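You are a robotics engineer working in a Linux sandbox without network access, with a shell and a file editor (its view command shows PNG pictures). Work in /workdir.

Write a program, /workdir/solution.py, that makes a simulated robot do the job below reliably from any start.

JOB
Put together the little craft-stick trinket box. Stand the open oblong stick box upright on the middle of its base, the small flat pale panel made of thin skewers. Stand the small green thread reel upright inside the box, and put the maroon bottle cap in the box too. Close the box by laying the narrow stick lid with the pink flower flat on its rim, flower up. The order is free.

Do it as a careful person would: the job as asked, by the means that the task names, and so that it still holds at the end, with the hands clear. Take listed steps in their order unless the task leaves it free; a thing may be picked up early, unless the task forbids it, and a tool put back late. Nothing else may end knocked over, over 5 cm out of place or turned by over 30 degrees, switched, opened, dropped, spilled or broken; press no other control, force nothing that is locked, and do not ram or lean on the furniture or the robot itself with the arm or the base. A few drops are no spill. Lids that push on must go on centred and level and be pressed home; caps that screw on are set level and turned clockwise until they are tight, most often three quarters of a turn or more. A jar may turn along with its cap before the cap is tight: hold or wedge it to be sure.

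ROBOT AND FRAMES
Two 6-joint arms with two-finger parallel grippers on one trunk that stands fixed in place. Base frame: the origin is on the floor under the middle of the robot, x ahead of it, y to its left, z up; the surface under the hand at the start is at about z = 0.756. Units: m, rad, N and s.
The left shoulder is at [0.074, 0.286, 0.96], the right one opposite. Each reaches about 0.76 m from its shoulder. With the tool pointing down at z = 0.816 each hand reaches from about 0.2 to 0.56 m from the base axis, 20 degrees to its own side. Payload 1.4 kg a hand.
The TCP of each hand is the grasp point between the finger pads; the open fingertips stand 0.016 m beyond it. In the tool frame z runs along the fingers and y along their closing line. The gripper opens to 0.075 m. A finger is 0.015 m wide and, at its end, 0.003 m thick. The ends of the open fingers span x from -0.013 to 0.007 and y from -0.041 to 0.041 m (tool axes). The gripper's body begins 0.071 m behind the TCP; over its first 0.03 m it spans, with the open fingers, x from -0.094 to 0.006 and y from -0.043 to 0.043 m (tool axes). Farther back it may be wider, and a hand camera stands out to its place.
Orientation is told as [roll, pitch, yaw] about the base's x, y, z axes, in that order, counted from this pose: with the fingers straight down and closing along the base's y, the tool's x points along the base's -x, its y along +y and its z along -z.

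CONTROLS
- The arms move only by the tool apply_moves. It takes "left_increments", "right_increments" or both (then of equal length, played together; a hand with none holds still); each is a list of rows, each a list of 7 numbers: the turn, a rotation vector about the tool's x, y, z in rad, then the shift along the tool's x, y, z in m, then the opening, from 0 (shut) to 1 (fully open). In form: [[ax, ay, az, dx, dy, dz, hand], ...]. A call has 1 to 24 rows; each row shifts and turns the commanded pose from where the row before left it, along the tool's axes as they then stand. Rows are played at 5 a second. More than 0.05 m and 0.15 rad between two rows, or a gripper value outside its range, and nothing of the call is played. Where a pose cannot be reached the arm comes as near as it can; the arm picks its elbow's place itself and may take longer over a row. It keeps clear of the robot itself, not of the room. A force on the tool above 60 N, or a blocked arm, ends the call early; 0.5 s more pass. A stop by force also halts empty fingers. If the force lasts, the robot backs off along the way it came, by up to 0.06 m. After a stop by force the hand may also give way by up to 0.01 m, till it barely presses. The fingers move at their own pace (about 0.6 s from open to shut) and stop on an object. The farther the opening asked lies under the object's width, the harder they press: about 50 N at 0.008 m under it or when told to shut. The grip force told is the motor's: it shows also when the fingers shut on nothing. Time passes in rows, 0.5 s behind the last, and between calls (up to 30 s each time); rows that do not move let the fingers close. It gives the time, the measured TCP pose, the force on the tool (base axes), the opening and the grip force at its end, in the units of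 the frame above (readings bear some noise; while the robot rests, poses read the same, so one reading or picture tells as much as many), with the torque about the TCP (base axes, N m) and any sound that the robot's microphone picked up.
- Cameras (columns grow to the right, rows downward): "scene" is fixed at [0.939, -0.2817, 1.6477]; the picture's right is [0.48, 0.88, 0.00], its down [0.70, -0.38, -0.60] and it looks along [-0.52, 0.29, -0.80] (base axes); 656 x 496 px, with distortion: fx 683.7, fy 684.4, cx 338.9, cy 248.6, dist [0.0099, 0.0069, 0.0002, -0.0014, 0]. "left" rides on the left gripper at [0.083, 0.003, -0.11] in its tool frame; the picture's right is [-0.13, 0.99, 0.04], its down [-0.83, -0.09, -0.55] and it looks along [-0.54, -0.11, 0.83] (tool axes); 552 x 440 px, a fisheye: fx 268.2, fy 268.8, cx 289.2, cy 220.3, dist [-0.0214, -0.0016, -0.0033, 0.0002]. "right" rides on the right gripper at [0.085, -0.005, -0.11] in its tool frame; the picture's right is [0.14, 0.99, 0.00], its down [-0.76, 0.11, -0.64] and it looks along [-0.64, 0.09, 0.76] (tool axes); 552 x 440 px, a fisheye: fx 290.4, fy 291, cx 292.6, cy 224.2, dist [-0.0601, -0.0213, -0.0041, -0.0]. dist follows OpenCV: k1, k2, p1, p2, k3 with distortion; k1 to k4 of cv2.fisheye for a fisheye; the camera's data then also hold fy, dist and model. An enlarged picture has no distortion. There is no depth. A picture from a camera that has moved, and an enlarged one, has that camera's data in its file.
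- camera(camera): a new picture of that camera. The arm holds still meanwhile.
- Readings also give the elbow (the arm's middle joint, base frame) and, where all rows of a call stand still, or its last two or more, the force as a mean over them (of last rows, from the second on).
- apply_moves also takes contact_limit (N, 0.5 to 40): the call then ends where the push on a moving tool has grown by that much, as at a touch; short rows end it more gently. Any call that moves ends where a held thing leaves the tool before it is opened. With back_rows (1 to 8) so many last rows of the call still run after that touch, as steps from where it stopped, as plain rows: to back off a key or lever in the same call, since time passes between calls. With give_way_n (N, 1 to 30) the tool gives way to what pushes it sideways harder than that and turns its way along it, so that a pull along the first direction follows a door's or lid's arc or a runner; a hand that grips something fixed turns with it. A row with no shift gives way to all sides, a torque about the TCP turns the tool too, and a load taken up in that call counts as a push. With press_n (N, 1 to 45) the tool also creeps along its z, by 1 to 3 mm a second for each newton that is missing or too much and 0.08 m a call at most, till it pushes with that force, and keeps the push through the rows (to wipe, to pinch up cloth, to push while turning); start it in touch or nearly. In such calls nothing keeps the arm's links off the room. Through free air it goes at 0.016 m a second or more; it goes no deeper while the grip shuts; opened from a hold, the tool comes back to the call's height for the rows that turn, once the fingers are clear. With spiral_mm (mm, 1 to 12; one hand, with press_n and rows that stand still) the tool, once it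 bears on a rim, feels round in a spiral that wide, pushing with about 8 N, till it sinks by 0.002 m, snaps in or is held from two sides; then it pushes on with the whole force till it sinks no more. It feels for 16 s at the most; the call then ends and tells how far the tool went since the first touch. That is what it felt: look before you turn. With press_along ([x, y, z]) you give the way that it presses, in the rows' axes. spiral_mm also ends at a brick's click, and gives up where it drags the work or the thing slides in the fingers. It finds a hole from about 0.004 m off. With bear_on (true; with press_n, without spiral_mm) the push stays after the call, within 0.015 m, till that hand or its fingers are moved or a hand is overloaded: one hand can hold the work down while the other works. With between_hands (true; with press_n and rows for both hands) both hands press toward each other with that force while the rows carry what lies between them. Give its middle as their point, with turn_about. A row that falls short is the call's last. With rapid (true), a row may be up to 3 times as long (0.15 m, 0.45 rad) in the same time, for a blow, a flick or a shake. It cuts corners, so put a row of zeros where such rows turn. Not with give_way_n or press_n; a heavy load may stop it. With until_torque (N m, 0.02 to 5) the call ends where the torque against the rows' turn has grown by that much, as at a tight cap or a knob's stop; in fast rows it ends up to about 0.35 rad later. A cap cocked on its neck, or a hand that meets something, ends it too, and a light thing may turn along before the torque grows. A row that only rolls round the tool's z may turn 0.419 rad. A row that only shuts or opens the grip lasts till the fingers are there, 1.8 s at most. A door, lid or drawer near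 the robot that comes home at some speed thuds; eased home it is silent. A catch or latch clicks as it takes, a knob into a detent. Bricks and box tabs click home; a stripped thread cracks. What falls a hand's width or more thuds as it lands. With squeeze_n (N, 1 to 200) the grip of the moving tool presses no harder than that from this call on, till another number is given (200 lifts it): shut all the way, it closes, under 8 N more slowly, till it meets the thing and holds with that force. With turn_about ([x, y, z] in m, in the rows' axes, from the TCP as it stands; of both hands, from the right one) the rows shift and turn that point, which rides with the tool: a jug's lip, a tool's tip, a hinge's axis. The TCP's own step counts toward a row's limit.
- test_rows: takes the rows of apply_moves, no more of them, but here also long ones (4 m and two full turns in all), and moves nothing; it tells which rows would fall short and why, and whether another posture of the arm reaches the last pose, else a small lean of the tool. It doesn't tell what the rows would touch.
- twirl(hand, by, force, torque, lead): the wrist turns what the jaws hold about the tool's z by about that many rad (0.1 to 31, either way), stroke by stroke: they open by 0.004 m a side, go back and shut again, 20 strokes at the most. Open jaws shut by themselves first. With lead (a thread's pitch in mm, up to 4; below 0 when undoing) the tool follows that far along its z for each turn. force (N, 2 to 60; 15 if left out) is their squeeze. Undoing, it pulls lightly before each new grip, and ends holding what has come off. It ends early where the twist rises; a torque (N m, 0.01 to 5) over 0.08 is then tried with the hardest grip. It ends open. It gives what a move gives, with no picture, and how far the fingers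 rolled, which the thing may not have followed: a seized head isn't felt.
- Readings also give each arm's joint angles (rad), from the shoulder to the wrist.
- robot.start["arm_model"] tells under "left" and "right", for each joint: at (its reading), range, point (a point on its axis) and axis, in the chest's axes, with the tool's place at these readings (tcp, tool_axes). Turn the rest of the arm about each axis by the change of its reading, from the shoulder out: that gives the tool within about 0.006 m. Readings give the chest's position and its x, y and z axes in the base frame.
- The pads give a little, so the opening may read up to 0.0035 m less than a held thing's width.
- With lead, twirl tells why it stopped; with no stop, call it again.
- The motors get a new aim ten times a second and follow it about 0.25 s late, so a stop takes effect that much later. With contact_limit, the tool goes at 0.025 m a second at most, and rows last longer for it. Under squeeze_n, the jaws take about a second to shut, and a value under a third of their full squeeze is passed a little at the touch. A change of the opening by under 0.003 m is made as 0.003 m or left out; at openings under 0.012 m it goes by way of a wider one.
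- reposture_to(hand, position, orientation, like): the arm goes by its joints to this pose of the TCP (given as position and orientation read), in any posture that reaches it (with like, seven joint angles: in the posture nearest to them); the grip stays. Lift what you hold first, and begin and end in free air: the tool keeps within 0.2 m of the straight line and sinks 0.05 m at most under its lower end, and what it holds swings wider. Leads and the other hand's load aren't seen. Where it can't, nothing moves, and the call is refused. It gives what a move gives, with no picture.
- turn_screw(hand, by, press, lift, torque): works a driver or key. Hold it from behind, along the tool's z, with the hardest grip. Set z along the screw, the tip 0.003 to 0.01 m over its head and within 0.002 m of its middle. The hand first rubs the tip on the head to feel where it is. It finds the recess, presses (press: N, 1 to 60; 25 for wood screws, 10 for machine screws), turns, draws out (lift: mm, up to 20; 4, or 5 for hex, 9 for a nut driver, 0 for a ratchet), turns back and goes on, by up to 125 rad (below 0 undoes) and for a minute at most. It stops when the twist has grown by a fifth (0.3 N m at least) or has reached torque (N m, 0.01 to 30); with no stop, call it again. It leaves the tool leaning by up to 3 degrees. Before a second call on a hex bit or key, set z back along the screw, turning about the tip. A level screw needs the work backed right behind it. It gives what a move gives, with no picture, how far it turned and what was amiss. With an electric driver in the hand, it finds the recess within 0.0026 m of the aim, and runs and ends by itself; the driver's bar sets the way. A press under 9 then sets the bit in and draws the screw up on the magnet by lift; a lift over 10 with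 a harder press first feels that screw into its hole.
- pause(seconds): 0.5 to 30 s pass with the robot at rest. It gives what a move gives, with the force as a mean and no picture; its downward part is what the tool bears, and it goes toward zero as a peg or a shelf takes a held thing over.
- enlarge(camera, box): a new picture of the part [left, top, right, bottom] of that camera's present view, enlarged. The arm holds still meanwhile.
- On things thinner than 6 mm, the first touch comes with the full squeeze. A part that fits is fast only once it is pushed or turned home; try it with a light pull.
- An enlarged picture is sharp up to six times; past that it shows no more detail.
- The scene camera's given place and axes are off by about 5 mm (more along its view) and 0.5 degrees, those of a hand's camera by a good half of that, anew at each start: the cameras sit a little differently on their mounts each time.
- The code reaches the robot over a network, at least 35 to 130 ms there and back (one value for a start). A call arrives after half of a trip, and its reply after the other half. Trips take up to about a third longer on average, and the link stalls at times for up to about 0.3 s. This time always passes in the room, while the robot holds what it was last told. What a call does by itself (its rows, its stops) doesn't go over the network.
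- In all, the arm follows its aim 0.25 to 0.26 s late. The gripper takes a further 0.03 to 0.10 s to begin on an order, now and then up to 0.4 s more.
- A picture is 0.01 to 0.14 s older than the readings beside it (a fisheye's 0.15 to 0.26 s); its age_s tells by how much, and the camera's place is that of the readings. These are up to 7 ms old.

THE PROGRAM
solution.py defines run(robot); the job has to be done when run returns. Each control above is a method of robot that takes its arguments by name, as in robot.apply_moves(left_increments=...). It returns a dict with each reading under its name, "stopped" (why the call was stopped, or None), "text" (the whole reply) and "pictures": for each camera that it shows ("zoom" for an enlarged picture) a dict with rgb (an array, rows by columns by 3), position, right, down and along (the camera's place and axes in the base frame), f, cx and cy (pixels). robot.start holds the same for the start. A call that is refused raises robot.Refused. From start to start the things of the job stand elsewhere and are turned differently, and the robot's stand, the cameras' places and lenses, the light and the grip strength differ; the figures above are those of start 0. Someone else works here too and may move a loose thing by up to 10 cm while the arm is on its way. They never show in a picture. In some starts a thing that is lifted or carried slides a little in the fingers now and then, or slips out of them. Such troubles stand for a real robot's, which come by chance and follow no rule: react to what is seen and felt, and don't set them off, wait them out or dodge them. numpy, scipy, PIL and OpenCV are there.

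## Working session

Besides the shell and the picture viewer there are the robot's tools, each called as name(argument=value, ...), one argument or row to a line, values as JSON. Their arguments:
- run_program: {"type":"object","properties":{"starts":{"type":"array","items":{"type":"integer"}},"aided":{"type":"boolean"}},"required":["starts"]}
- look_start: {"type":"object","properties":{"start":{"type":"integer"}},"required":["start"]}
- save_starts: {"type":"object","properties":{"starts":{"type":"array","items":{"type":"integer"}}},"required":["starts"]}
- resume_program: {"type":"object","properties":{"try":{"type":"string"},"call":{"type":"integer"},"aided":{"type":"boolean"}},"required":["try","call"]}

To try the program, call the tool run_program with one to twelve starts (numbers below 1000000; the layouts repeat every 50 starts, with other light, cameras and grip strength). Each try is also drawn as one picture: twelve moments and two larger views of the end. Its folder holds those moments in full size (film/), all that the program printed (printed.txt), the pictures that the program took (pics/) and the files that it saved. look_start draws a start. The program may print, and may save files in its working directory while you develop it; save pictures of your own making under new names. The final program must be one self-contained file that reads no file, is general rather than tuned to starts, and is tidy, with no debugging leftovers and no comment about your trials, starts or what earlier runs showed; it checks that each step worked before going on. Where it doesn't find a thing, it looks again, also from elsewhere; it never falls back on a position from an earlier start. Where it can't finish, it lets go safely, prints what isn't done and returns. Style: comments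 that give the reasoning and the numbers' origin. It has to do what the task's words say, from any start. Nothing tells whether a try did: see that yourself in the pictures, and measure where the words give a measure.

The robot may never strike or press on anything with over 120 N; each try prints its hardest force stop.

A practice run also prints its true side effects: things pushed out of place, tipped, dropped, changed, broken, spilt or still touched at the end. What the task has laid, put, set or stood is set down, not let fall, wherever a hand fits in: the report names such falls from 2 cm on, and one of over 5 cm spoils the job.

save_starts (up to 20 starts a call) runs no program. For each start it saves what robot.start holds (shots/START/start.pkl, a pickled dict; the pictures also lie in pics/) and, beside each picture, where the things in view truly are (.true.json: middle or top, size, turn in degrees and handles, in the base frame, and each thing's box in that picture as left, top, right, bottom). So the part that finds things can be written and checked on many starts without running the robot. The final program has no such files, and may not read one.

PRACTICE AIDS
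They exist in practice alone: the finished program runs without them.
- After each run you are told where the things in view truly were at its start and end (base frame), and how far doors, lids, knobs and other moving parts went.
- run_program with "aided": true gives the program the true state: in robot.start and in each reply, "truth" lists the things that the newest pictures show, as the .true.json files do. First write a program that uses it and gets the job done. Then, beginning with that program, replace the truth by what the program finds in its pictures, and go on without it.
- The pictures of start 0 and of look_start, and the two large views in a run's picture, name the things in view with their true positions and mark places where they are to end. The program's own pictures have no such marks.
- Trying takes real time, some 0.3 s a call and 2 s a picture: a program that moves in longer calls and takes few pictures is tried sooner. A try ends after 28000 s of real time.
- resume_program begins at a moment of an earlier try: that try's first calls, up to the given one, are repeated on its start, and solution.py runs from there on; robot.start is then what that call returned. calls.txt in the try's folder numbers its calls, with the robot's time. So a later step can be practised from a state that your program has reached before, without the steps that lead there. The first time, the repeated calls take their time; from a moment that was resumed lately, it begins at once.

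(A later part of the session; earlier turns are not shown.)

```bash
cd /workdir && cat src/d_arm.py
```

```text
# ---------------------------------------------------------------- the hand's shape (mm, tool axes)
# Seen from the side a finger is a triangle with a flat tip 12 wide: its edge on the camera's
# side is straight and the other one slants. It thickens with the height above the tip.

TIP = np.array([2.0, 0.0, 16.0]) * MM
FULL_GAP = 0.075
FINGER_HEIGHTS, FINGER_BACKS, FINGER_THICKNESS = (0, 29, 53, 72), (-5, -31, -53, -94), (2.7, 7.9, 17.3, 24)


def finger_section(height, side):
    back, thick = (np.interp(height, FINGER_HEIGHTS, v) for v in (FINGER_BACKS, FINGER_THICKNESS))
    return [(x, side * y, 16 - height) for x in (7, back) for y in (0, thick)]


FINGER_SOLIDS = [(side, solid(finger_section(low, side) + finger_section(high, side)))
                 for side in (-1, 1) for low, high in zip(FINGER_HEIGHTS, FINGER_HEIGHTS[1:])]
PALM = prism([(7, 45), (7, -45), (-94, -45), (-94, 45)], -56, -85)
PALM_SOLID = solid(PALM)


def finger_points(gap, heights):
    return np.vstack([np.array(finger_section(h, side)) * MM + (0, side * gap / 2, 0) for h in heights for side in (-1, 1)])


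def hand_points(gap):
    """Points on the fingers, the palm, and the camera with its bar."""
    camera = [(45, 0, -114), (91, 13, -103), (91, -13, -103), (107, 13, -119), (107, -13, -119)]
    return np.vstack([finger_points(gap, (0, 10, 20, 35, 53, 72)), np.array(PALM[::2] + camera) * MM])


def finger_outline(gap):
    """The fingers' edges as the hand's camera sees them."""
    edges = []
    for side in (-1, 1):
        def at(x, thick, height):
            return x, side * (gap / MM / 2 + thick), 16 - height
        edges += stroke(at(7, 2.1, 0), at(7, 7.2, 28), (0, side, 0), "dark", 16, 1.5)
        edges += stroke(at(7, 8.7, 32), at(7, 17, 52), (0, side, 0), "dark", 8, 1)
        edges += stroke(at(-7.6, 0, 2), at(-35, 0, 42), (0, -side, 0), "dark", 16, 2)
        edges += stroke(at(-7.6, 0, 0.7), at(7, 0, 0.7), (0, -side, 0), "dark", 5, 3)
        edges += stroke(at(7, 0.3, 1.8), at(7, 1.8, 1.8), (0, 0, 1), "dark", 3)
    return Outline(edges)


def hand_pose(point, yaw, lean):
    """The tool's pose with its fingertips over `point`, their lowest corner at its height.
    A lean points the fingers outward along `yaw`, which adds reach and lowers the camera."""
    R = turn(UP * yaw) @ turn([0, -lean, 0]) @ np.diag([-1.0, 1.0, -1.0])
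    return pose(point + UP * 5 * MM * np.sin(lean) - R @ TIP, R)


def heading(T):
    return np.arctan2(-T[0, 1], T[1, 1])


# ---------------------------------------------------------------- an arm

# Link lengths, from the joints' axes in robot.start["arm_model"].
SHOULDER_OUT, UPPER_ARM, FOREARM, FOREARM_BEND, WRIST_LINK = 0.020, 0.264, 0.2522, 0.240, 0.074
LONGEST_SPAN = UPPER_ARM + FOREARM - 8 * MM  # any straighter, the elbow no longer follows its command
WRIST_IN_TOOL = np.array([-0.044, 0.0, -0.1663])
# Measured by stepping each joint to and fro (rad): friction makes it trail its command by SLACK,
# and the arm's weight adds SAG.
SLACK, SAG = np.array([4.5, 13.5, 6, 6, 8, 6]) * 1e-3, np.array([0, 3.5, 2, 0, 0, 0]) * 1e-3


class Arm:
    """One arm with its camera. `read` is the tool's pose by the motors, `tool` the same with the
    tilt put right that the camera has shown, and `command` the pose last asked for."""

    def __init__(self, robot, side):
        self.robot, self.side, self.camera = robot, side, Camera(robot, side)
        start = robot.start
        self.shoulder = np.add(start["chest position"], [*start["arm_model"][side]["point"][0][:2], 0])
        # The wrist's joints are off by some 2 degrees each (pitch, swing, roll); sag and the
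        # mounting of hand and arm add smaller tilts. These are learnt from things that lie level.
        self.offsets, self.offset_doubt = np.zeros(8), spread(*np.array([2.5, 2, 2, 0.5, 0.4, 0.4, 0.4, 0.4]) * DEG)
        self.take(start)
        self.command, self.opening = self.read, 1.0
        self.view = self.given_view = inv(self.camera.lens.pose) @ self.read
        self.calibration = 0.4  # the best share of the fingers' outline found so far
        # The bias leads from where the scene camera sees a thing to where this arm finds it.
        self.bias, self.bias_known = np.zeros(3), False
        self.load, self.held, self.hold_gap = None, None, None

    def take(self, reply):
        R = Rotation.from_euler("xyz", reply[self.side + "_orientation"]).as_matrix() @ np.diag([-1.0, 1.0, -1.0])
        self.read, self.gap = pose(reply[self.side + "_position"], R), reply[self.side + "_finger_gap"]

    @property
    def tool(self):
        return nudge(self.read, np.r_[0, 0, 0, self.tilt_model(self.read) @ self.offsets])

    def as_read(self, T):
        """Tool poses as the motors would read them (the small turn is taken to second order)."""
        tilt, read = (self.tilt_model(T) @ self.offsets)[..., None], T.copy()
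        first = np.cross(tilt, T[..., :3, :3], axis=-2)
        read[..., :3, :3] += np.cross(tilt, first, axis=-2) / 2 - first
        return read

    # -- reach

    def posture(self, T):
        """For tool poses: the wrist's place from the shoulder, the arm's outward direction, the
        pitch joints' axis, the direction of the link before the wrist, the distance that upper
        arm and forearm span, and the forearm's angle from the vertical."""
        wrist = T[..., :3, 3] + T[..., :3, :3] @ WRIST_IN_TOOL - self.shoulder
        out = wrist * [1, 1, 0] / np.linalg.norm(wrist[..., :2], axis=-1, keepdims=True)
        axis = np.cross(UP, out)
        link = T[..., :3, 2] - axis * (T[..., :3, 2] * axis).sum(-1, keepdims=True)
        link /= np.linalg.norm(link, axis=-1, keepdims=True)
        span = wrist - WRIST_LINK * link - SHOULDER_OUT * out
        length = np.linalg.norm(span, axis=-1)
        bend = np.arccos(((FOREARM ** 2 + length ** 2 - UPPER_ARM ** 2) / (2 * FOREARM * length)).clip(-1, 0.998))
        return wrist, out, axis, link, length, np.arctan2((span * out).sum(-1), span[..., 2]) + bend

    def jacobian(self, T):
        """How each of the six joints shifts and turns the tool."""
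        wrist, out, axis, link, _, forearm = self.posture(T)
        fourth = wrist - WRIST_LINK * link
        elbow = fourth - FOREARM * (out * np.sin(forearm) + UP * np.cos(forearm))
        axes = np.array([UP, axis, axis, axis, np.cross(axis, link), T[:3, 2]])
        levers = T[:3, 3] - self.shoulder - np.array([0 * out, SHOULDER_OUT * out, elbow, fourth, wrist, wrist])
        return np.c_[np.cross(axes, levers), axes].T

    def margins(self, T):
        """For poses as read: the reach that is left (m), and the angle to the nearest stop of a wrist joint."""
        _, out, axis, link, length, forearm = self.posture(T)
        pitch = wrap(np.arctan2((link * out).sum(-1), link[..., 2]) - forearm - FOREARM_BEND)
        unrolled = np.cross(axis, link)
        roll = np.arctan2((unrolled * T[..., :3, 1]).sum(-1), (unrolled * T[..., :3, 0]).sum(-1))
        return LONGEST_SPAN - length, np.minimum(88 * DEG - np.abs(pitch), 118 * DEG - np.abs(roll))

    def reaches(self, T):
        return min(self.margins(self.as_read(T))) > 0

    def strain(self, hands):
        """Cost of working at these poses (in the scene camera's frame) and 3 cm over them."""
        hands = self.as_read(pose(self.bias) @ hands)
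        camera_x = hands[..., 0, 3] + hands[..., 0, :3] @ np.array([0.107, 0, -0.119])
        near = np.minimum(np.linalg.norm(self.posture(hands)[0][..., :2], axis=-1), camera_x)
        low = self.margins(hands)
        hands[..., 2, 3] += 30 * MM
        reach, angle = np.minimum(low, self.margins(hands))
        cost = 3 * ramp(reach, 40 * MM, 0) ** 2 + 2 * ramp(angle, 15 * DEG, 3 * DEG) ** 2 + 2 * ramp(near, 0.24, 0.19)
        return np.where((reach < 0) | (angle < 3 * DEG) | (near < 0.19), NEVER, cost)

    def within_reach(self, T):
        """T, drawn toward the shoulder as far as is needed to reach it."""
        for _ in range(40):
            if self.reaches(T):
                break
            T = pose(T[:3, 3] - 2 * MM * self.posture(T)[1], T[:3, :3])
        return T

    # -- moving

    def play(self, poses, **options):
        """Leads the commanded pose through these poses, one a row where the rows' limits allow."""
        rows = []
        for pose_ in poses:
            start, step = self.command, step_to(self.command, pose_)
            count = int(max(np.linalg.norm(step[:3]) / 0.045, np.linalg.norm(step[3:]) / 0.14)) + 1
            for k in range(count):
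                after = nudge(start, step * (k + 1) / count)
                row, self.command = inv(self.command) @ after, after
                rows.append([*turn_of(row), *row[:3, 3], self.opening])
        for first in range(0, len(rows), 24):
            options[self.side + "_increments"] = np.array(rows[first:first + 24]).tolist()
            reply = self.robot.apply_moves(**options)
            self.take(reply)
            if reply["stopped"]:
                self.command = self.read
                raise Trouble(f"the {self.side} arm stopped: {reply['stopped']}")

    def route(self, start, goal, stride):
        """Poses from start to goal that swing about the shoulder and keep the wrist's roll off its stops."""
        ends = []
        for T in (start, goal):
            x, y, z = T[:3, 3] - self.shoulder
            bearing = np.arctan2(y, x)
            ends.append(np.r_[np.hypot(x, y), z, bearing, bearing + wrap(heading(T) - bearing),
                              turn_of(turn(-UP * heading(T)) @ T[:3, :3] @ np.diag([-1.0, 1.0, -1.0]))])
        change = ends[1] - ends[0]
        count = int(max(np.linalg.norm(goal[:3, 3] - start[:3, 3]), np.linalg.norm(change[3:]) / 4) * 1.2 / stride) + 2
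        return [pose(self.shoulder + (r * np.cos(bearing), r * np.sin(bearing), z),
                     turn(UP * yaw) @ turn(lean) @ np.diag([-1.0, 1.0, -1.0]))
                for r, z, bearing, yaw, *lean in np.linspace(*ends, count)]

    def lead(self):
        """By how much each joint's command is ahead of it, apart from the sag."""
        return np.linalg.solve(self.jacobian(self.read), step_to(self.read, self.command)) + SAG

    def glide(self, path):
        """Follows a path, with each joint's command ahead by its slack in the way that it turns."""
        lead, last, commands = self.lead(), self.read, []
        for T in self.as_read(np.array(path)):
            jacobian = self.jacobian(T)
            lead = np.clip(lead + 2 * np.linalg.solve(jacobian, step_to(last, T)), -SLACK, SLACK)
            commands.append(nudge(T, jacobian @ (lead - SAG)))
            last = T
        self.play(commands)

    def correct(self, goal):
        """One short step to the goal. A joint that has to turn back gets its slack taken up; one
        that is nearly right is left alone, since it would stick and then jump by a mm or two."""
        jacobian, miss = self.jacobian(self.read), step_to(self.tool, self.within_reach(goal))
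        want = np.linalg.solve(jacobian, miss)
        want[3:] *= np.abs(want[3:]) > 0.35 * DEG
        want[:3] = np.linalg.solve(jacobian[:3, :3], miss[:3] - jacobian[:3, 3:] @ want[3:])
        want[0] *= abs(want[0]) > 1e-3
        # Part of the present lead is chance, so it is blended with the usual one. Against
        # something in the way the push thus levels off at three times the step.
        lead, usual = self.lead(), SLACK * np.sign(want)
        lead = np.where(want == 0, lead, np.where(want * lead < 0, 0.7 * usual, 0.65 * lead + 0.35 * usual))
        step = step_to(self.command, nudge(self.read, jacobian @ (want + lead - SAG)))
        count = int(np.linalg.norm(miss[:3]) / (6 * MM)) + 1
        self.play([nudge(self.command, step * (k + 1) / count) for k in range(count)])

    def rise(self, *heights):
        start = self.tool
        self.glide([self.within_reach(raised(start, height)) for height in heights])

    def pressure(self):
        """How far the command lies below the tool, beyond what friction accounts for (about 1.3 N a mm)."""
        lead = self.lead()
        return -self.jacobian(self.read)[2] @ (lead - lead.clip(-SLACK, SLACK))

    def set_gap(self, gap, **options):
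        """Moves the fingers and waits until they are there or stand still."""
        self.opening = float(np.clip(gap / FULL_GAP, 0, 1))
        for _ in range(3):
            before = self.gap
            self.play([self.command] * 2, **options)
            if abs(self.gap - gap) < 0.2 * MM or abs(self.gap - before) < 0.3 * MM:
                break

    def holds(self):
        """Whether the fingers are still as far apart as the load keeps them."""
        if self.load and self.gap < self.hold_gap - min(6 * MM, 0.6 * self.hold_gap):
            self.load = None
        return self.load is not None

    # -- seeing

    def blockers(self, with_load=True):
        """What hides the table from the hand's camera, as (pose in the camera's axes, faces)."""
        parts = [(self.view @ pose((0, side * self.gap / 2, 0)), faces) for side, faces in FINGER_SOLIDS]
        if self.load and with_load:
            parts += [(self.view @ self.held, faces) for faces in self.load.solids]
        return parts + [(self.view, PALM_SOLID)]

    def calibrate(self):
        """The camera's given place on the hand is off by some mm; the open fingers show by how much."""
        if self.calibration > 0.9:
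            return
        outline = finger_outline(self.gap)
        picture = self.camera.close_up(apply(self.given_view, outline.far), 12 * MM)
        shift, _, share = fit(picture, outline, self.given_view, pose(), spread(*[4 * MM] * 3, *[0.3 * DEG] * 3),
                              reaches=(9, 7, 5, 4, 3, 2, 1.2, 1.2))
        note("calibrate", self.side, shift[:3, 3] / MM, share, picture=picture, items=[(outline, self.given_view @ shift)])
        if share > self.calibration:
            self.view, self.calibration = self.given_view @ shift, share

    def share_in_view(self, thing, place, tool):
        """How much of a thing's outline the camera would see with the tool at this pose."""
        seen, lens = self.view @ inv(tool) @ place, self.camera.lens
        framed = lens.shows(lens.project(apply(seen, thing.outline.far)), 30)
        return np.mean(framed & thing.outline.in_view(seen, self.blockers()))

    def tilt_model(self, T):
        """How each of the offsets turns the tool."""
        wrist, _, axis, link, _, _ = self.posture(T)
        stretch = (np.linalg.norm(wrist[..., :2], axis=-1, keepdims=True) - 0.45) / 0.1
        x, y, z = np.moveaxis(T[..., :3, :3], -1, 0)
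        return np.stack([axis, np.cross(axis, link), z, axis * stretch, x, y, 0 * x + (1, 0, 0), 0 * x + (0, 1, 0)], -1)

    def tilt_doubt(self):
        """Covariance of the tool's tilt; the play in the gears adds 0.4 degrees."""
        model = self.tilt_model(self.read)[:2]
        return model @ self.offset_doubt @ model.T + spread(0.4 * DEG, 0.4 * DEG)

    def learn_tilt(self, seeming_tilt, doubt_after):
        """A level thing that seems tilted tells the tool's tilt (a Kalman step)."""
        doubt = self.tilt_doubt()
        gain = self.offset_doubt @ self.tilt_model(self.read)[:2].T @ np.linalg.inv(doubt)
        self.offsets = self.offsets - gain @ seeming_tilt
        self.offset_doubt = self.offset_doubt - gain @ (doubt - doubt_after) @ gain.T + np.eye(8) * (0.1 * DEG) ** 2
```

```bash
cd /workdir && sed -n 1,290p src/f_job.py
```

```text
# ---------------------------------------------------------------- recognising a thing

# Shares of an outline that lie on edges: the right pose gives 0.65 or more, a wrong one under 0.45.
# A plain circle fits more easily: 0.75 or more where it is right, up to 0.55 on other things.
LEAST_FIT, SURE_FIT = {BOX: 0.5, PANEL: 0.5, LID: 0.5, REEL: 0.62, CAP: 0.58}, 0.8
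HALF_TURN = flat(0, 0, 0, np.pi)

# A pose to try, the covariance of its error, and by how much its fit must be better to count.
Trial = namedtuple("Trial", "place doubt handicap")


def doubt_of(thing, sideways, upward, tilt, yaw):
    doubt = spread(sideways, sideways, upward, 0, 0, yaw if thing.spin else 1e-4)
    doubt[3:5, 3:5] = tilt
    return doubt


def lying(thing, guesses, upward, tilt, may_slant=True):
    """Trials for a thing near these guesses: it lies level (as well as the covariance `tilt`
    knows that) or, far less likely, aslant on something."""
    guesses = [guess @ end for guess in guesses for end in [pose()] + [HALF_TURN] * (thing is BOX)]
    level = doubt_of(thing, 12 * MM, upward, tilt, 6 * DEG)
    aslant = doubt_of(thing, 12 * MM, max(upward, 5 * MM), spread(8 * DEG, 8 * DEG), 6 * DEG)
    return ([Trial(levelled(guess), level, 0) for guess in guesses]
            + [Trial(guess, aslant, 0.15) for guess in guesses if may_slant])


def recognise(camera, view, thing, trials, blockers):
    """The trial that fits an enlarged picture best, with the pose and covariance found, or None."""
    best, found, pictures = LEAST_FIT[thing], None, []
    for guess, doubt, handicap in trials:
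        picture = next((picture for spot, picture in pictures if np.linalg.norm(spot - guess[:3, 3]) < 10 * MM), None)
        if picture is None:
            picture = camera.close_up(apply(view @ guess, thing.corners), 18 * MM)
            pictures.append((guess[:3, 3], picture))
        place, after, share = fit(picture, thing.outline, view, guess, doubt, blockers)
        note("  fit", thing.name, handicap, round(share, 2), step_to(guess, place) / np.repeat([MM, DEG], 3), picture=picture, items=[(thing.outline, view @ place)], blockers=blockers, trial=(thing.name, view, guess, doubt, place))
        if share - handicap > best and abs(place[2, 3] - guess[2, 3]) < 3.5 * np.sqrt(doubt[2, 2]) + MM:
            best, found = share - handicap, Trial(place, after, handicap)
        if best > SURE_FIT - handicap:
            break
    return found


def settled(thing, place):
    """Whether a thing (at this pose in the box's frame) is in the box as it should be. The cap
    has to leave the reel its room."""
    on_floor = tilt_of(place) < 2 * LEVEL and place[2, 3] < (BOX_FLOOR + 6) * MM
    return on_floor and (thing is REEL or place[0, 3] < -15 * MM)


# ---------------------------------------------------------------- the job

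class Job:
    """Works in rounds: look at the table, choose one move, make it. So each move is checked by
    the next look, and whatever went wrong in it is simply what the next round starts from.
    `places` are as the scene camera sees them; each arm has its own small `bias` from that."""

    def __init__(self, robot):
        self.arms = [Arm(robot, "left"), Arm(robot, "right")]
        self.scene = Camera(robot, "scene")
        self.places, self.last_seen, self.contents, self.failures = {}, {}, {}, []
        self.put_in, self.ground, self.known = set(), None, np.zeros((0, 2))

    # -- the view from the scene camera

    def park(self, arm):
        """Beside its shoulder the arm is out of the other's way and of the scene camera's view."""
        yaw = np.sign(arm.shoulder[1]) * 65 * DEG
        goal = hand_pose(arm.shoulder + turn(UP * yaw) @ [0.29, 0, 0], yaw, 0)
        if np.linalg.norm(arm.read[:3, 3] - goal[:3, 3]) < 0.03:
            return
        low = TABLE_LEVEL + 95 * MM - apply(arm.tool, TIP)[2]
        if low > 0:
            arm.rise(*np.linspace(0, low, int(low / (12 * MM)) + 2)[1:])
        path = arm.route(arm.tool, goal, 35 * MM)
        floor = np.minimum(arm.tool[2, 3] + np.arange(len(path)) * 30 * MM, goal[2, 3])
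        arm.glide([arm.within_reach(raised(T, max(0, z - T[2, 3]))) for T, z in zip(path, floor)])

    def make_way_for(self, arm):
        for other in self.arms:
            if other is not arm:
                self.park(other)

    def survey(self):
        """Finds all things that the scene camera can see; what lies on top is found first, and
        what it hides is tried a second time."""
        for arm in self.arms:
            self.park(arm)
        picture, found = self.scene.whole(), {}
        view, eye = inv(picture.pose), picture.pose[:3, 3]
        for thing in (LID, BOX, PANEL, REEL, CAP, LID, BOX):
            if thing in found:
                continue
            # From afar a thing's distance is unsure, so what may hide it is drawn 2 % nearer.
            blockers = [(view @ pose(0.02 * (eye - place[:3, 3])) @ place, faces)
                        for other, place in found.items() if other is not PANEL for faces in other.solids]
            # The part of the table that the arms reach; the lid may also be on the box.
            planes = [(flat(0.49, 0, TABLE_LEVEL), (0.25, 0.52), True)]
            if thing is LID and BOX in self.last_seen:
                planes += [(flat(*self.last_seen[BOX][:2, 3], TABLE_LEVEL + 0.05), (0.06, 0.06), False)]
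            spots = [(score, plane @ spot) for plane, extent, on_paper in planes
                     for score, spot in search(picture, thing, view @ plane, extent, blockers, on_paper)]
            guesses = [guess for _, guess in sorted(spots, key=lambda spot: -spot[0])]
            if thing in (BOX, PANEL) and thing in self.last_seen:
                guesses.insert(thing is BOX and LID not in found, self.last_seen[thing])
            guesses = [guess for guess in guesses if thing.outline.in_view(view @ guess, blockers).mean() > 0.2]
            trials = lying(thing, guesses, 10 * MM, spread(DEG / 2, DEG / 2), thing in (BOX, LID))
            best = recognise(self.scene, view, thing, trials, blockers)
            if best:
                found[thing] = best.place if best.handicap else levelled(best.place)
        self.places = self.stacked(found, eye)
        self.ground = Ground(picture, self.places)
        if not len(self.known):
            self.known = np.vstack([self.known] + [apply(place, thing.corners)[:, :2] for thing, place in self.places.items()])
        self.last_seen.update(self.places)
        note("survey", places=self.places)

    @staticmethod
    def stacked(found, eye):
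        """Puts each thing where its ray from the camera meets the level of what it lies on."""
        def on(level, thing):
            sunk = (thing.corners @ found[thing][2, :3]).min()
            ray = found[thing][:3, 3] - eye
            return pose(eye + ray * (level - sunk - eye[2]) / ray[2], found[thing][:3, :3])

        places = {}
        for thing in [thing for thing in (PANEL, BOX, LID, REEL, CAP) if thing in found]:
            options = [on(TABLE_LEVEL, thing)]
            for base, top in ((PANEL, PANEL_TOP), (BOX, BOX_SEAT)):
                if base in places:
                    place = on(places[base][2, 3] + top * MM + (thing.corners @ found[thing][2, :3]).min(), thing)
                    options += [place] if over(base, places[base], place[:3, 3]) else []
            places[thing] = options[-1]
        return places

    # -- the view from a hand

    def sight(self, arm, thing, guess, reach=0.0, walls=()):
        """Where a thing near the guess is for this arm, or None. With `reach` it is searched for
        that far round. `walls` are the solids about a thing in the box, whose floor tells its height."""
        view, tilt = arm.view @ inv(arm.tool), arm.tilt_doubt()
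        blockers = arm.blockers() + [(view @ place, faces) for place, faces in walls]
        # Between two looks from near by, only the gears' play of 3 or 4 mm changes where it seems to be.
        trials = [Trial(guess, doubt_of(thing, 3 * MM, 1.5 * MM, tilt, 2 * DEG), 0)]
        if reach:
            picture, plane = arm.camera.whole(), levelled(guess)
            spots = search(picture, thing, view @ plane, (reach, reach), blockers, not walls)
            spots.sort(key=lambda spot: 0.2 * apart(spot[1], pose()) / reach - spot[0])
            note("  search", thing.name, [(round(float(s), 2), (g[:2, 3] / MM).round().tolist()) for s, g in spots], picture=picture)
            upward = (1 if walls else 4 if arm.bias_known else 10) * MM
            trials = lying(thing, [plane @ spot for _, spot in spots] + [guess], upward, tilt)
        best = recognise(arm.camera, view, thing, trials, blockers)
        if not best:
            return None
        place = best.place
        if not best.handicap and (reach or tilt_of(guess) < DEG):
            in_hand = inv(arm.tool) @ place
            if thing in (BOX, LID, REEL) and not walls and arm.share_in_view(thing, place, arm.tool) > 0.5:
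                arm.learn_tilt(turn_of(place[:3, :3] @ turn(-UP * yaw_of(place)))[:2], best.doubt[3:5, 3:5])
            place = levelled(arm.tool @ in_hand)
        # Of the poses that look alike, the one nearest to the guess keeps the chosen grip valid.
        turned = wrap(yaw_of(guess) - yaw_of(place))
        note("look", thing.name, round(arm.share_in_view(thing, place, arm.tool), 2), truth=(arm, thing, place))
        return place @ flat(0, 0, 0, thing.spin * round(turned / thing.spin) if thing.spin else turned)

    def find(self, arm, thing):
        """A first look at a thing. It searches 12 cm round, since things get moved. Returns the
        pose (or None) and whether the thing is farther off than the errors of arm and camera explain."""
        guess = pose(arm.bias) @ self.places[thing]
        seen = self.sight(arm, thing, guess, 0.12)
        if seen is None:
            return None, True
        shift = seen[:3, 3] - guess[:3, 3]
        moved = (apart(seen, guess) > (20 if arm.bias_known else 32) * MM
                 or abs(wrap(yaw_of(seen) - yaw_of(guess))) > 12 * DEG)
        arm.bias = arm.bias + (np.r_[shift[:2].clip(-4 * MM, 4 * MM), shift[2]] if moved else shift)
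        arm.bias_known |= not moved
        # Most of the bias is the scene camera's, so it is the best guess for the other arm too.
        for other in self.arms:
            other.bias = other.bias if other.bias_known else arm.bias
        note("  bias", arm.side, arm.bias / MM, "shift", shift / MM, moved)
        return seen, moved

    def follow(self, arm, thing, seen):
        """A fresh look at a thing that the hand is near; where too little of it shows, the last one holds."""
        fresh = self.sight(arm, thing, seen)
        if fresh is None and arm.share_in_view(thing, seen, arm.tool) > 0.5:
            fresh = self.sight(arm, thing, seen, 20 * MM)
            if fresh is None:
                raise Trouble(f"the {thing.name} is no longer there")
        return seen if fresh is None else fresh

    def check_hold(self, arm, needed=True, walls=(), sureness=0.3):
        """Makes sure that the thing is still in the fingers, and finds how it sits there now. Mostly
        that is as before (within `sureness`, mm or degrees), but it may have slid along the pads
        or swung about the line between them."""
        thing = arm.load
        if not arm.holds():
            raise Trouble(f"the {thing.name} slipped out")
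        slides = [pose((x * MM, 0, z * MM)) for x, z in ((0, 8), (-8, 4), (8, 4), (0, 16))]
        swings = [pose(TIP / 2, turn((0, angle * DEG, 0))) @ pose(-TIP / 2) for angle in (-12, 12, -25, 25)]
        loose = spread(4 * MM, 1.5 * MM, 4 * MM, 2 * DEG, 5 * DEG, 2 * DEG)
        trials = [Trial(arm.held, spread(*sureness * np.repeat([MM, DEG], 3)), 0)]
        trials += [Trial(change @ arm.held, loose, 0.08) for change in [pose()] + (slides + swings) * needed]
        blockers = arm.blockers(with_load=False) + [(arm.view @ inv(arm.tool) @ place, faces) for place, faces in walls]
        best = recognise(arm.camera, arm.view, thing, trials, blockers)
        if not best and needed:
            raise Trouble(f"the {thing.name} has shifted in the fingers")
        arm.held = best.place if best else arm.held
        note("hold", thing.name, round(arm.gap / MM, 1), best and best.handicap, truth=(arm, thing, arm.tool @ arm.held))

    def look_down_on(self, place, turned_from=()):
        """Brings a hand's camera as steeply over the place as reach allows, if it can with a
        heading other than those given, and returns its arm."""
        hands = np.array([hand_pose(place[:3, 3] + turn(UP * yaw) @ (beyond, 0, up), yaw, lean) for yaw in TURNS
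                          for lean in LEANS for beyond in (0.03, 0.06, 0.09) for up in (0.085, 0.12)])
        stale = [sum(3 * (abs(wrap(heading(hand) - yaw)) < 50 * DEG) for yaw in turned_from) for hand in hands]
        options = []
        for arm in self.arms:
            rays = (hands @ inv(arm.view))[:, :3, 3] - place[:3, 3]
            cost = self.ground.stances(arm, hands, FULL_GAP, ()) + stale
            cost += 6 * np.hypot(*rays.T[:2]) / rays[:, 2] + 10 * rays[:, 2]
            options.append((cost.min(), arm, hands[cost.argmin()]))
        cost, arm, hand = min(options, key=lambda option: option[0])
        if cost >= NEVER:
            return None
        self.make_way_for(arm)
        arm.opening = 1.0
        self.travel(arm, pose(arm.bias) @ hand, ())
        arm.calibrate()
        return arm

    def walls(self, box):
        """The solids of a box at this pose and of what is in it."""
        things = [(box @ place, faces) for thing, place in self.contents.items() for faces in thing.solids]
        return things + [(box, faces) for faces in BOX_WALLS]

    def inspect(self):
        """Looks into the box, from up to three sides, for what was put there or is not on the table."""
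        self.contents, headings = {}, []
        wanted = [thing for thing in (REEL, CAP) if thing in self.put_in or thing not in self.places]
        while len(self.contents) < len(wanted) and len(headings) < 3:
            arm = self.look_down_on(self.places[BOX], headings)
            if not arm:
                return
            headings.append(heading(arm.tool))
            box, moved = self.find(arm, BOX)
            if moved:
                raise Trouble("the box is not where it was")
            for thing in [thing for thing in wanted if thing not in self.contents]:
                seen = self.sight(arm, thing, box @ pose(UP * BOX_FLOOR * MM), 0.03, self.walls(box))
                if seen is not None and over(BOX, box, seen[:3, 3]):
                    self.contents[thing] = inv(box) @ seen
                    self.places[thing] = self.places[BOX] @ self.contents[thing]
                    note("inside", thing.name, self.contents[thing][:3, 3] / MM, round(tilt_of(self.contents[thing]) / DEG), inbox=thing)
        self.put_in = set(self.contents)

    def require(self, *things):
        """What the scene camera does not show is searched for with the hands' cameras: first
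        where it last was, then over the part of the table that the arms reach."""
        for thing in things:
            if thing in self.places:
                continue
            points = [self.last_seen[thing][:2, 3]] if thing in self.last_seen else []
            for x, y in points + [(x, y) for y in (0, 0.2, -0.2, 0.38, -0.38) for x in (0.53, 0.38)]:
                arm = self.look_down_on(flat(x, y, TABLE_LEVEL))
                seen = arm and self.sight(arm, thing, pose(arm.bias) @ flat(x, y, TABLE_LEVEL), 0.14)
                if seen is not None:
                    self.places[thing] = self.last_seen[thing] = pose(-arm.bias) @ seen
                    self.ground.update(thing, self.places[thing])
                    break
            else:
                raise Stuck(f"the {thing.name} is not to be found")

    # -- moving about

    def headroom(self, arm, hands, without):
        """How far hand and load have to rise from these poses to pass 12 mm over all that is near."""
        points = hand_points(max(arm.gap, arm.opening * FULL_GAP))
        if arm.load:
            points = np.vstack([points, apply(arm.held, arm.load.footprint)])
        return (self.ground.overlap(pose(-arm.bias) @ np.array(hands), points, 16 * MM, without) + 12 * MM).clip(0)

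    def travel(self, arm, goal, without, land=True):
        """Takes the hand to the goal, passing over what stands in between; a load stays as low as it can."""
        path = arm.route(arm.tool, goal, 10 * MM)
        steps = np.arange(len(path))
        lift = (self.headroom(arm, path, without) - 6 * MM * np.abs(steps[:, None] - steps)).max(1)
        path = [arm.within_reach(raised(T, up)) for T, up in zip(path, lift)]
```

```bash
cd /workdir && sed -n 290,545p src/f_job.py; cat dev/exp7.py; cat dev/dbg.py dev/wrap.py dev/build.sh dev/ov.sh dev/seg.sh
```

```text
        path = [arm.within_reach(raised(T, up)) for T, up in zip(path, lift)]
        arm.glide(path[:-1:2 if arm.load else 3] + path[-1:] + [arm.within_reach(goal)] * land)

    def lower(self, arm, aim, end, tight, tolerance):
        """Lowers the hand in short steps until it is `end` over the pose that `aim` gives anew
        for each height, or until it stalls. Below the height `tight` it goes on only while it
        is lined up within the tolerance. Returns the height that is left."""
        height, asked, stalls = tight + 1, 0.0, 0
        for count in range(50):
            goal, before = aim(height), height
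            centre = arm.held if arm.load else pose(TIP)
            miss = step_to(arm.tool @ centre, goal @ centre)
            # A turn makes joints go back through their slack, which costs a mm or two; a slight one is not worth it.
            miss[3:] *= np.linalg.norm(miss[3:]) > (1 if height > tight + 6 * MM else 2) * DEG
            goal, height = nudge(arm.tool @ centre, miss) @ inv(centre), -miss[2]
            off = max(np.linalg.norm(miss[:2]) / tolerance, np.linalg.norm(miss[3:]) / (2.5 * DEG)) / (1 + count / 25)
            if asked > 1.5 * MM:
                stalls = stalls + 1 if before - height < 0.3 * asked else 0
            note("  miss", miss / np.repeat([MM, DEG], 3), "press", round(arm.pressure() / MM, 1), "stalls", stalls, "lead", arm.lead() * 1e3, "margins", np.array(arm.margins(arm.read)) / (MM, DEG))
            if height < end + MM and off < 1.5 or stalls >= 3 and arm.pressure() > 3 * MM or stalls >= 5:
                return height
            if height > tight + 6 * MM:
                to = max(tight + 3 * MM, height - 20 * MM)
            elif off < 1:
                to = max(end - 0.5 * MM, height - (6 if height > 8 * MM and not stalls else 3) * MM)
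            else:
                to = max(end, height - 0.5 * MM, tight * (height > tight - 2 * MM))
            asked = height - to
            arm.correct(raised(goal, to))
        raise Trouble("the hand does not get lined up")

    def pick(self, move):
        arm, thing, grip = move.arm, move.thing, move.grip
        self.places[thing], arm.opening = move.place, 1.0
        self.travel(arm, raised(pose(arm.bias) @ move.place @ grip.hand, 70 * MM - grip.tip), ())
        arm.calibrate()
        # What is in the box is mostly hidden, so the box is followed in its stead.
        inside = thing in self.contents
        guide, offset = (BOX, inv(self.places[BOX]) @ move.place) if inside else (thing, pose())
        seen, moved = self.find(arm, guide)
        if moved:
            raise Trouble(f"the {guide.name} is not where it was")
        if not arm.reaches(raised(seen @ offset @ grip.hand, 10 * MM)):
            raise Trouble(f"the {thing.name} is farther off than it seemed")
        arm.set_gap(grip.gap, squeeze_n=SQUEEZE[thing])

        def aim(height):
            nonlocal seen
            seen = self.follow(arm, guide, seen)
            return seen @ offset @ grip.hand

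        # A grip at the table's level goes down until the fingertips touch.
        tight = 5 * MM + guide.height - offset[2, 3] - grip.tip
        if self.lower(arm, aim, 0 if grip.tip else -5 * MM, tight, 2.2 * MM) > 3.5 * MM:
            raise Trouble(f"the fingers do not get down beside the {thing.name}")
        held = inv(arm.tool) @ seen @ offset
        arm.set_gap(0)
        note("  gap", arm.gap / MM, "expected", grip.width / MM)
        if abs(arm.gap - grip.width) > min(5 * MM, 0.6 * grip.width):
            arm.set_gap(grip.gap)
            raise Trouble(f"the fingers did not get the {thing.name}")
        # Closing has drawn the thing to the middle between the fingers.
        held[1, 3] = inv(grip.hand)[1, 3]
        arm.load, arm.held, arm.hold_gap = thing, held, arm.gap
        self.contents.pop(thing, None)
        self.put_in.discard(thing)
        arm.rise(*np.array((3, 9, 18, 27, 36, 45) if inside else (3, 9, 18)) * MM)
        self.check_hold(arm, sureness=1.5)

    def best_seat(self, arm, goal, base):
        """The goal's pose that is best for the way in which the thing is held."""
        hand, gap = inv(arm.held), arm.gap + RELEASE[arm.load]
        cost = self.ground.stances(arm, base @ goal.poses @ hand, gap, (arm.load, goal.base))
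        cost += goal.costs_with(hand[None], gap)[:, 0]
        note("  seat cost", round(cost.min(), 1), goal.poses[cost.argmin()][:3, 3] / MM, round(yaw_of(goal.poses[cost.argmin()]) / DEG))
        if cost.min() >= NEVER:
            raise Trouble(f"the {arm.load.name} cannot be put there with this grip")
        return goal.poses[cost.argmin()]

    def approach(self, arm, goal):
        """Finds the base with the hand's camera, from a place near it where the load hides little of it."""
        thing, base = arm.load, goal.base
        guess = pose(arm.bias) @ self.places[base]
        hand = guess @ self.best_seat(arm, goal, self.places[base]) @ inv(arm.held)
        low = raised(hand, guess[2, 3] + 20 * MM - (hand @ arm.held)[2, 3])
        hands = np.array([low] + [pose(point) @ low for r in (0.03, 0.06, 0.09, 0.12) for point in ring((0, 0), r, 0, 12)])
        hands[:, 2, 3] += self.headroom(arm, hands, (thing,)) + 4 * MM
        cost = self.ground.stances(arm, pose(-arm.bias) @ hands, arm.gap, (thing,))
        cost += [8 * ramp(arm.share_in_view(base, guess, T), 0.75, 0) + 10 * apart(T, hand) + 5 * apart(T, arm.tool)
                 for T in hands]
        for _ in range(2):
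            lookout = hands[cost.argmin()]
            cost += [3 * (apart(T, lookout) < 45 * MM) for T in hands]
            self.travel(arm, lookout, (thing,), land=False)
            self.check_hold(arm)
            seen, _ = self.find(arm, base)
            if seen is not None and tilt_of(seen) < LEVEL:
                self.ground.update(base, pose(-arm.bias) @ seen)
                return seen
        raise Trouble(f"the {base.name} is not where it was")

    def put(self, arm, goal):
        thing, base = arm.load, goal.base
        seen = self.approach(arm, goal) if base else pose(arm.bias)
        seat = self.best_seat(arm, goal, pose(-arm.bias) @ seen)
        clear = 13 * MM + (base.height - seat[2, 3] if base else 5 * MM)

        def entry(height):
            # Into the box it goes 5 mm nearer to the middle, and over to its end once under the rim.
            return pose((-np.sign(seat[0, 3]) * 5 * MM * ramp(height, 16 * MM, 28 * MM) * goal.inside, 0, 0)) @ seat

        def aim(height):
            nonlocal seen
            if base:
                seen = self.follow(arm, base, seen)
            self.check_hold(arm, False, self.walls(seen) * goal.inside)
            return seen @ entry(height) @ inv(arm.held)

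        self.travel(arm, raised(seen @ entry(clear) @ inv(arm.held), clear), (thing,))
        self.check_hold(arm)
        # The bare table's height is felt. Fingertips beside the lid's plate stay over the rim.
        end = -25 * MM if not base else 2.5 * MM if apply(arm.tool, TIP)[2] - (arm.tool @ arm.held)[2, 3] < 4 * MM and thing is LID else 0
        left = self.lower(arm, aim, end, clear - 8 * MM, (1.5 if base is BOX else 2.5) * MM)
        note("  at seat", step_to(arm.tool, seen @ seat @ inv(arm.held)) / np.repeat([MM, DEG], 3), truth=(arm, thing, arm.tool @ arm.held))
        if base and left > 7 * MM:
            arm.rise(clear / 3, 2 * clear / 3, clear)
            raise Trouble(f"something is in the way of the {thing.name}")
        self.last_seen[thing] = pose(-arm.bias) @ levelled(arm.tool @ arm.held)
        if goal.inside:
            self.put_in.add(thing)
        self.let_go(arm)

    def let_go(self, arm):
        """Fingers that cannot open are between the box's walls and would take the box along, so
        they try a little higher; for the same reason they narrow again once over the reel."""
        thing, wide = arm.load, min(arm.gap + RELEASE[arm.load], FULL_GAP)
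        for _ in range(4):
            arm.set_gap(wide)
            note("  opened", arm.gap / MM, "of", wide / MM)
            if arm.gap > wide - 0.5 * MM:
                break
            arm.set_gap(0)
            arm.correct(raised(arm.tool, 3 * MM))
        else:
            arm.set_gap(wide)
        arm.load, start = None, arm.tool
        for up in (4, 9, 15):
            arm.correct(raised(start, up * MM))
        if thing is REEL:
            arm.set_gap(20 * MM)
            if arm.gap > 25 * MM:
                arm.set_gap(wide)
        for up in (24, 34):
            arm.correct(raised(start, up * MM))

    def set_aside(self, arm):
        """Gets rid of a load that cannot go to its goal: at a free spot near by, else right here."""
        thing = arm.load
        spots, tight = self.ground.free_spots(thing, self.known)
        here = (pose(-arm.bias) @ arm.tool @ arm.held)[:2, 3]
        try:
            if not len(spots):
                raise Trouble("there is no free spot")
            self.put(arm, Goal(None, spots, tight + 10 * np.linalg.norm(spots[:, :2, 3] - here, axis=1)))
        except Trouble:
            if arm.holds():
                down = raised(arm.tool, TABLE_LEVEL + arm.bias[2] - (arm.tool @ arm.held)[2, 3])
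                self.lower(arm, lambda height: down, -25 * MM, 10 * MM, 5 * MM)
                self.let_go(arm)

    # -- what to do next

    def covered(self):
        return LID in self.places and BOX in self.places and over(BOX, self.places[BOX], self.places[LID][:3, 3])

    def unsettled(self):
        """What has still to be put in the box, in order; a reel that lies badly in it is in the cap's way."""
        good = {thing for thing, place in self.contents.items() if settled(thing, place)}
        if REEL in good and CAP in self.contents and apply(self.contents[CAP], CAP.corners)[:, 2].max() < (BOX_SEAT - 3) * MM:
            return []
        return [REEL] if REEL in self.contents and REEL not in good else [thing for thing in (CAP, REEL) if thing not in good]

    def next_move(self):
        """The next move, or None when all is done."""
        self.require(BOX, PANEL)
        planner = Planner(self.arms, self.ground, self.places, self.known, self.failures)
        seated = stands_on(self.places[BOX], self.places[PANEL])
        if self.covered():
            if not seated or self.unsettled():
                return planner.move(LID, aside=True)
            return None if closes(self.places[LID], self.places[BOX]) else planner.move(LID)
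        if tilt_of(self.places[BOX]) > LEVEL:
            return planner.move(BOX)
        self.inspect()
        things = self.unsettled()
        self.require(*things)
        if things == [REEL] and REEL in self.contents:
            return planner.move(REEL, aside=True)
        if things:
            return planner.move_to_fill(things)
        if not seated:
            return planner.move(BOX)
        self.require(LID)
        return planner.move(LID)

    def round(self):
        """Returns whether the job is done."""
        self.survey()
        move = self.next_move()
        if move is None:
            return True
        note("MOVE", move.thing.name, "to", move.goal.base.name if move.goal.base else move.goal.poses[0][:2, 3] * 100, move.arm.side, "lean", round((np.pi - tilt_of(move.grip.hand)) / DEG), "gap", move.grip.gap, "cost", round(move.cost, 1), move.grip.hand[:3, 3] / MM)
        if move.cost >= NEVER:
            raise Stuck(f"no hand can take the {move.thing.name} where it belongs")
        self.make_way_for(move.arm)
        try:
            self.pick(move)
            self.put(move.arm, move.goal)
        except Trouble:
            self.failures.append((move.arm, move.grip))
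            if move.arm.load:
                self.last_seen[move.thing] = pose(-move.arm.bias) @ levelled(move.arm.tool @ move.arm.held)
                move.arm.set_gap(0)
                if move.arm.holds():
                    self.set_aside(move.arm)
            raise
        return False

    def report(self):
        """Prints what is not done."""
        places = self.places
        if BOX not in places or PANEL not in places or not stands_on(places[BOX], places[PANEL]):
            print("Not done: the box does not stand on the middle of its base.")
        for thing in self.unsettled():
            print(f"Not done: the {thing.name} is not in its place in the box.")
        if not self.covered() or not closes(places[LID], places[BOX]):
            print("Not done: the lid does not lie flat on the box.")


def run(robot):
    job = Job(robot)
    # A job takes four to seven moves; the other rounds are for mishaps.
    for _ in range(20):
        try:
            if job.round():
                print("The trinket box is put together.")
                return
        except Trouble as trouble:
            print(f"Looking again, since {trouble}.")
        except (Stuck, robot.Refused) as reason:
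            print(f"Giving up, since {reason}.")
            break
    job.survey()
    job.report()
import itertools
SCAT=np.array([0.7,2,3,2.5,1.5,1.5])*1e-3
def choose(arm,goal,centre,ways):
    J=arm.jacobian(arm.read);lever=arm.tool[:3,:3]@centre[:3,3]
    Jc=np.r_[J[:3]+np.cross(J[3:].T,lever).T,J[3:]]
    W=np.array([1,1,0.5,0.03,0.03,0.03]);miss=W*step_to(arm.tool@centre,goal@centre);A=W[:,None]*Jc
    best=None
    for use in itertools.product((0,1),repeat=6):
        want=np.linalg.lstsq(A*use,miss,rcond=None)[0]*use
        noise=np.linalg.norm(A,axis=0)*np.where(want*ways<0,0.5*SLACK,SCAT*np.array(use))
        c=np.sum((A@want-miss)**2)+np.sum(noise**2)
        if best is None or c<best[0]: best=c,want
    return J,best[1]
def v0(arm,goal,centre):
    miss=step_to(arm.tool@centre,goal@centre);miss[3:]*=np.linalg.norm(miss[3:])>2*DEG
    arm.correct(nudge(arm.tool@centre,miss)@inv(centre))
def v1(arm,goal,centre):
    J,want=choose(arm,goal,centre,arm.ways)
    lead,usual=arm.lead(),SLACK*np.sign(want)
    new=np.where(want==0,lead,np.where(want*arm.ways<0,0.8*usual,0.75*lead+0.25*usual))
    arm.ways=np.where(want==0,arm.ways,np.sign(want))
    arm.play([nudge(arm.command,arm.jacobian(arm.command)@(want+new-lead))]);return want
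def v2(arm,goal,centre):
    J,want=choose(arm,goal,centre,arm.ways)
    ways=np.where(want==0,arm.ways,np.sign(want));kick=0.85*SLACK*(ways-arm.ways);arm.ways=ways
    arm.play([nudge(arm.command,arm.jacobian(arm.command)@(want+kick))]);return want
def run(robot):
    job=Job(robot);job.survey();rng=np.random.default_rng(1);out=[]
    for side,thing,yaw,lean in ((1,PANEL,25,20),(1,PANEL,100,30),(1,BOX,0,20),(0,REEL,-60,30)):
        arm=job.arms[side];job.make_way_for(arm)
        hand=hand_pose(np.array([0.015,0,thing.height+0.012]),0,lean*DEG)
        def target(p): return flat(*p[:3,3],yaw*DEG)@hand
        job.travel(arm,arm.within_reach(raised(target(job.places[thing]),0.07)),());arm.calibrate()
        seen,_=job.find(arm,thing)
        shift=np.zeros(3)
        if thing is PANEL: shift=arm.posture(target(seen))[1]*(arm.margins(arm.as_read(target(seen)))[0]-(0.025 if yaw<50 else 0.035))
        for rep in range(2):
            away=np.r_[rng.normal(size=2)*0.015,0.02];jumps=rng.normal(size=(9,3))*[0.0008,0.0008,0]
            for v,f in enumerate((v0,v1,v2)):
                top=pose(shift)@raised(target(seen),0.05)
                arm.glide([arm.within_reach(T) for T in arm.route(arm.tool,pose(away)@top,0.02)+arm.route(pose(away)@top,top,0.02)])
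                arm.ways=(arm.lead()/SLACK).clip(-1,1);rows=[]
                seen=job.follow(arm,thing,seen)
                for k in range(9):
                    g=lambda: pose(shift+jumps[k])@raised(target(seen),0.045-0.005*k)
                    w=f(arm,g(),pose(TIP));e0=step_to(arm.tool@pose(TIP),g()@pose(TIP))
                    seen=job.follow(arm,thing,seen)
                    rows.append(np.r_[e0,step_to(arm.tool@pose(TIP),g()@pose(TIP)),np.zeros(6) if w is None else w,arm.margins(arm.read)[0]])
                out.append((side,thing.name,yaw,v,np.array(rows)))
    pickle.dump(out,open('out.pkl','wb'))
np.set_printoptions(linewidth=200,suppress=True,precision=1)
TN={'stick box':('box',flat(.0016,-.0022,0,3*DEG)),'skewer panel':('panel',flat(-.0006,0,0,86.5*DEG)),'flower lid':('lid',flat(-.001,-.003,0,-6*DEG)),'green thread reel':('reel',np.eye(4)),'maroon bottle cap':('cap',np.eye(4)),'clamping peg':('peg',np.eye(4))}
def truths(L):
    return {TN[t['name']][0]:flat(*t['centre'][:2],t['foot_top_z'][0],t['yaw']*DEG)@TN[t['name']][1] for t in L if 'centre' in t and t['name'] in TN}
def overlay(pic,items,blockers=(),im=None):
    im=pic.data['rgb'].copy() if im is None else im
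    for outline,M in items:
        e=Edges(pic,outline,M,1.2*MM,blockers);r=e.misfit(M)
        for p,o,w,rr in zip(pic.project(apply(M,e.points)),e.visible,e.weight,r):
            if o: cv2.circle(im,tuple(int(v) for v in p*8),12,(0,0,255) if w>0.5 and abs(rr)<max(0.6*MM,e.pixel) else (255,0,0),-1,cv2.LINE_AA,3)
    return im
def sheet(ims,path,cols=4,size=(480,480)):
    ims=[cv2.resize(i,size,interpolation=cv2.INTER_AREA) for i in ims];ims+=[ims[0]*0]*(-len(ims)%cols)
    cv2.imwrite(path,np.vstack([np.hstack(ims[i:i+cols]) for i in range(0,len(ims),cols)])[...,::-1])
def note(*a,**k):
    if not os.environ.get('QUIET'): print(*a)
import pickle,os,json,time
LOG=dict(n=0,truth={},calls=0,ims=[],robot=None,clock=0,lines=[])
def note(*a,picture=None,items=(),blockers=(),truth=None,places=None,inbox=None,trial=None):
    if places is not None:
        for t,p in places.items(): note('survey',t.name,truth=(None,t,p))
        return
    if inbox is not None and inbox.name in LOG['truth']: a=a+('true',(inv(LOG['truth']['box'])@LOG['truth'][inbox.name])[:3,3]*1e3)
    s=' '.join(str(x) for x in a)
    if picture is not None:
        LOG['n']+=1;s+=f' #{LOG["n"]}'
        if trial: LOG.setdefault('fits',{})[LOG['n']]=dict(data={k:v for k,v in picture.data.items() if k!='rgb'},trial=trial,blockers=blockers,args=a,truth=dict(LOG['truth']))
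        cv2.imwrite(f'v{LOG["n"]:03d}.jpg',overlay(picture,items,blockers)[...,::-1],[cv2.IMWRITE_JPEG_QUALITY,80])
    if truth is not None and truth[1].name in LOG['truth']:
        arm,th,P=truth;t=LOG['truth'][th.name];s+=f' | true {t[:3,3]*1e3} yaw {yaw_of(t)/DEG:.0f} tilt {LOG.get("tilt",{}).get(th.name)} err {(P[:3,3]-t[:3,3])*1e3} esttilt {tilt_of(P)/DEG:.1f}'
    LOG['lines'].append(f'[{LOG["calls"]} {LOG["clock"]:.0f}s] '+s)
class Spy:
    def __init__(s,robot): s.r=robot;s.start=robot.start;s.Refused=robot.Refused;s.see(robot.start)
    def see(s,r):
        if r.get('truth'):
            LOG['truth'].update(truths(r['truth']));LOG.setdefault('tilt',{}).update({TN[t['name']][0]:t.get('tilt') for t in r['truth'] if t['name'] in TN and 'centre' in t})
        LOG['clock']=r.get('clock',LOG['clock'])
    def __getattr__(s,name):
        def call(**k):
            r=getattr(s.r,name)(**k);LOG['calls']+=1;s.see(r)
            for p in r.get('pictures',{}).values(): p['call']=LOG['calls'];p['cam']=k.get('camera')
            if name=='apply_moves' and ('short' in r['text'] or r['stopped'] or 'sound' in r['text'].lower()): note('TEXT',r['text'].split('\n')[0][:300],[l for l in r['text'].split('\n') if 'sound' in l.lower()])
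            return r
        return call
_run=run
_print=print
def print(*a):
    note('PRINT',*a)
    if not str(a[0]).startswith('Looking'): _print(*a)
def run(robot):
    try: _run(Spy(robot))
    except SystemExit: note('EXIT')
    except Exception:
        import traceback;print('CRASH',' / '.join(traceback.format_exc().split('\n')[-5:]))
    finally: open('log.txt','w').write('\n'.join(LOG['lines'])+'\n');pickle.dump(LOG.get('fits'),open('fits.pkl','wb'))
#!/bin/bash
cd /workdir
cat src/[a-y]_*.py > solution.py
if [ "$1" = final ]; then sed -i '/^ *note(/d' solution.py; else cat dev/dbg.py $1 dev/wrap.py >> solution.py; fi
python -m py_compile solution.py
#!/bin/bash
# overview of runs' logs
for d in /workdir/runs/$1*; do echo "== $(basename $d)"
grep -E "MOVE|PRINT|inside|at seat|TEXT|bias.*True" $d/log.txt | sed -E 's/esttilt/et/; s/\| true//; s/ +/ /g; s/\[ /[/g; s/([0-9]\.[0-9])[0-9]{5,}/\1/g; s/^\[([0-9]+) [0-9]+s\]/\1/; s/PRINT (Looking again, since)?/!!/; s/ gap [0-9.]+ cost/ c/; s/at seat \[([^ ]+ [^ ]+ [^ ]+) [^]]*\]/seat \1/' | cut -c1-${2:-130}
done
#!/bin/bash
# part of a log: run from to [exclude regex]
awk -F'[[ ]' -v a=$2 -v b=$3 '$2>=a && $2<=b' /workdir/runs/$1/log.txt | grep -vE "${4:-NOTHING}" | sed -E 's/ +/ /g; s/\[ /[/g; s/esttilt/et/; s/\| true//; s/([0-9]\.[0-9][0-9])[0-9]{5,}/\1/g; s/^\[([0-9]+) [0-9]+s\]/\1/' | cut -c1-${5:-150}
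```

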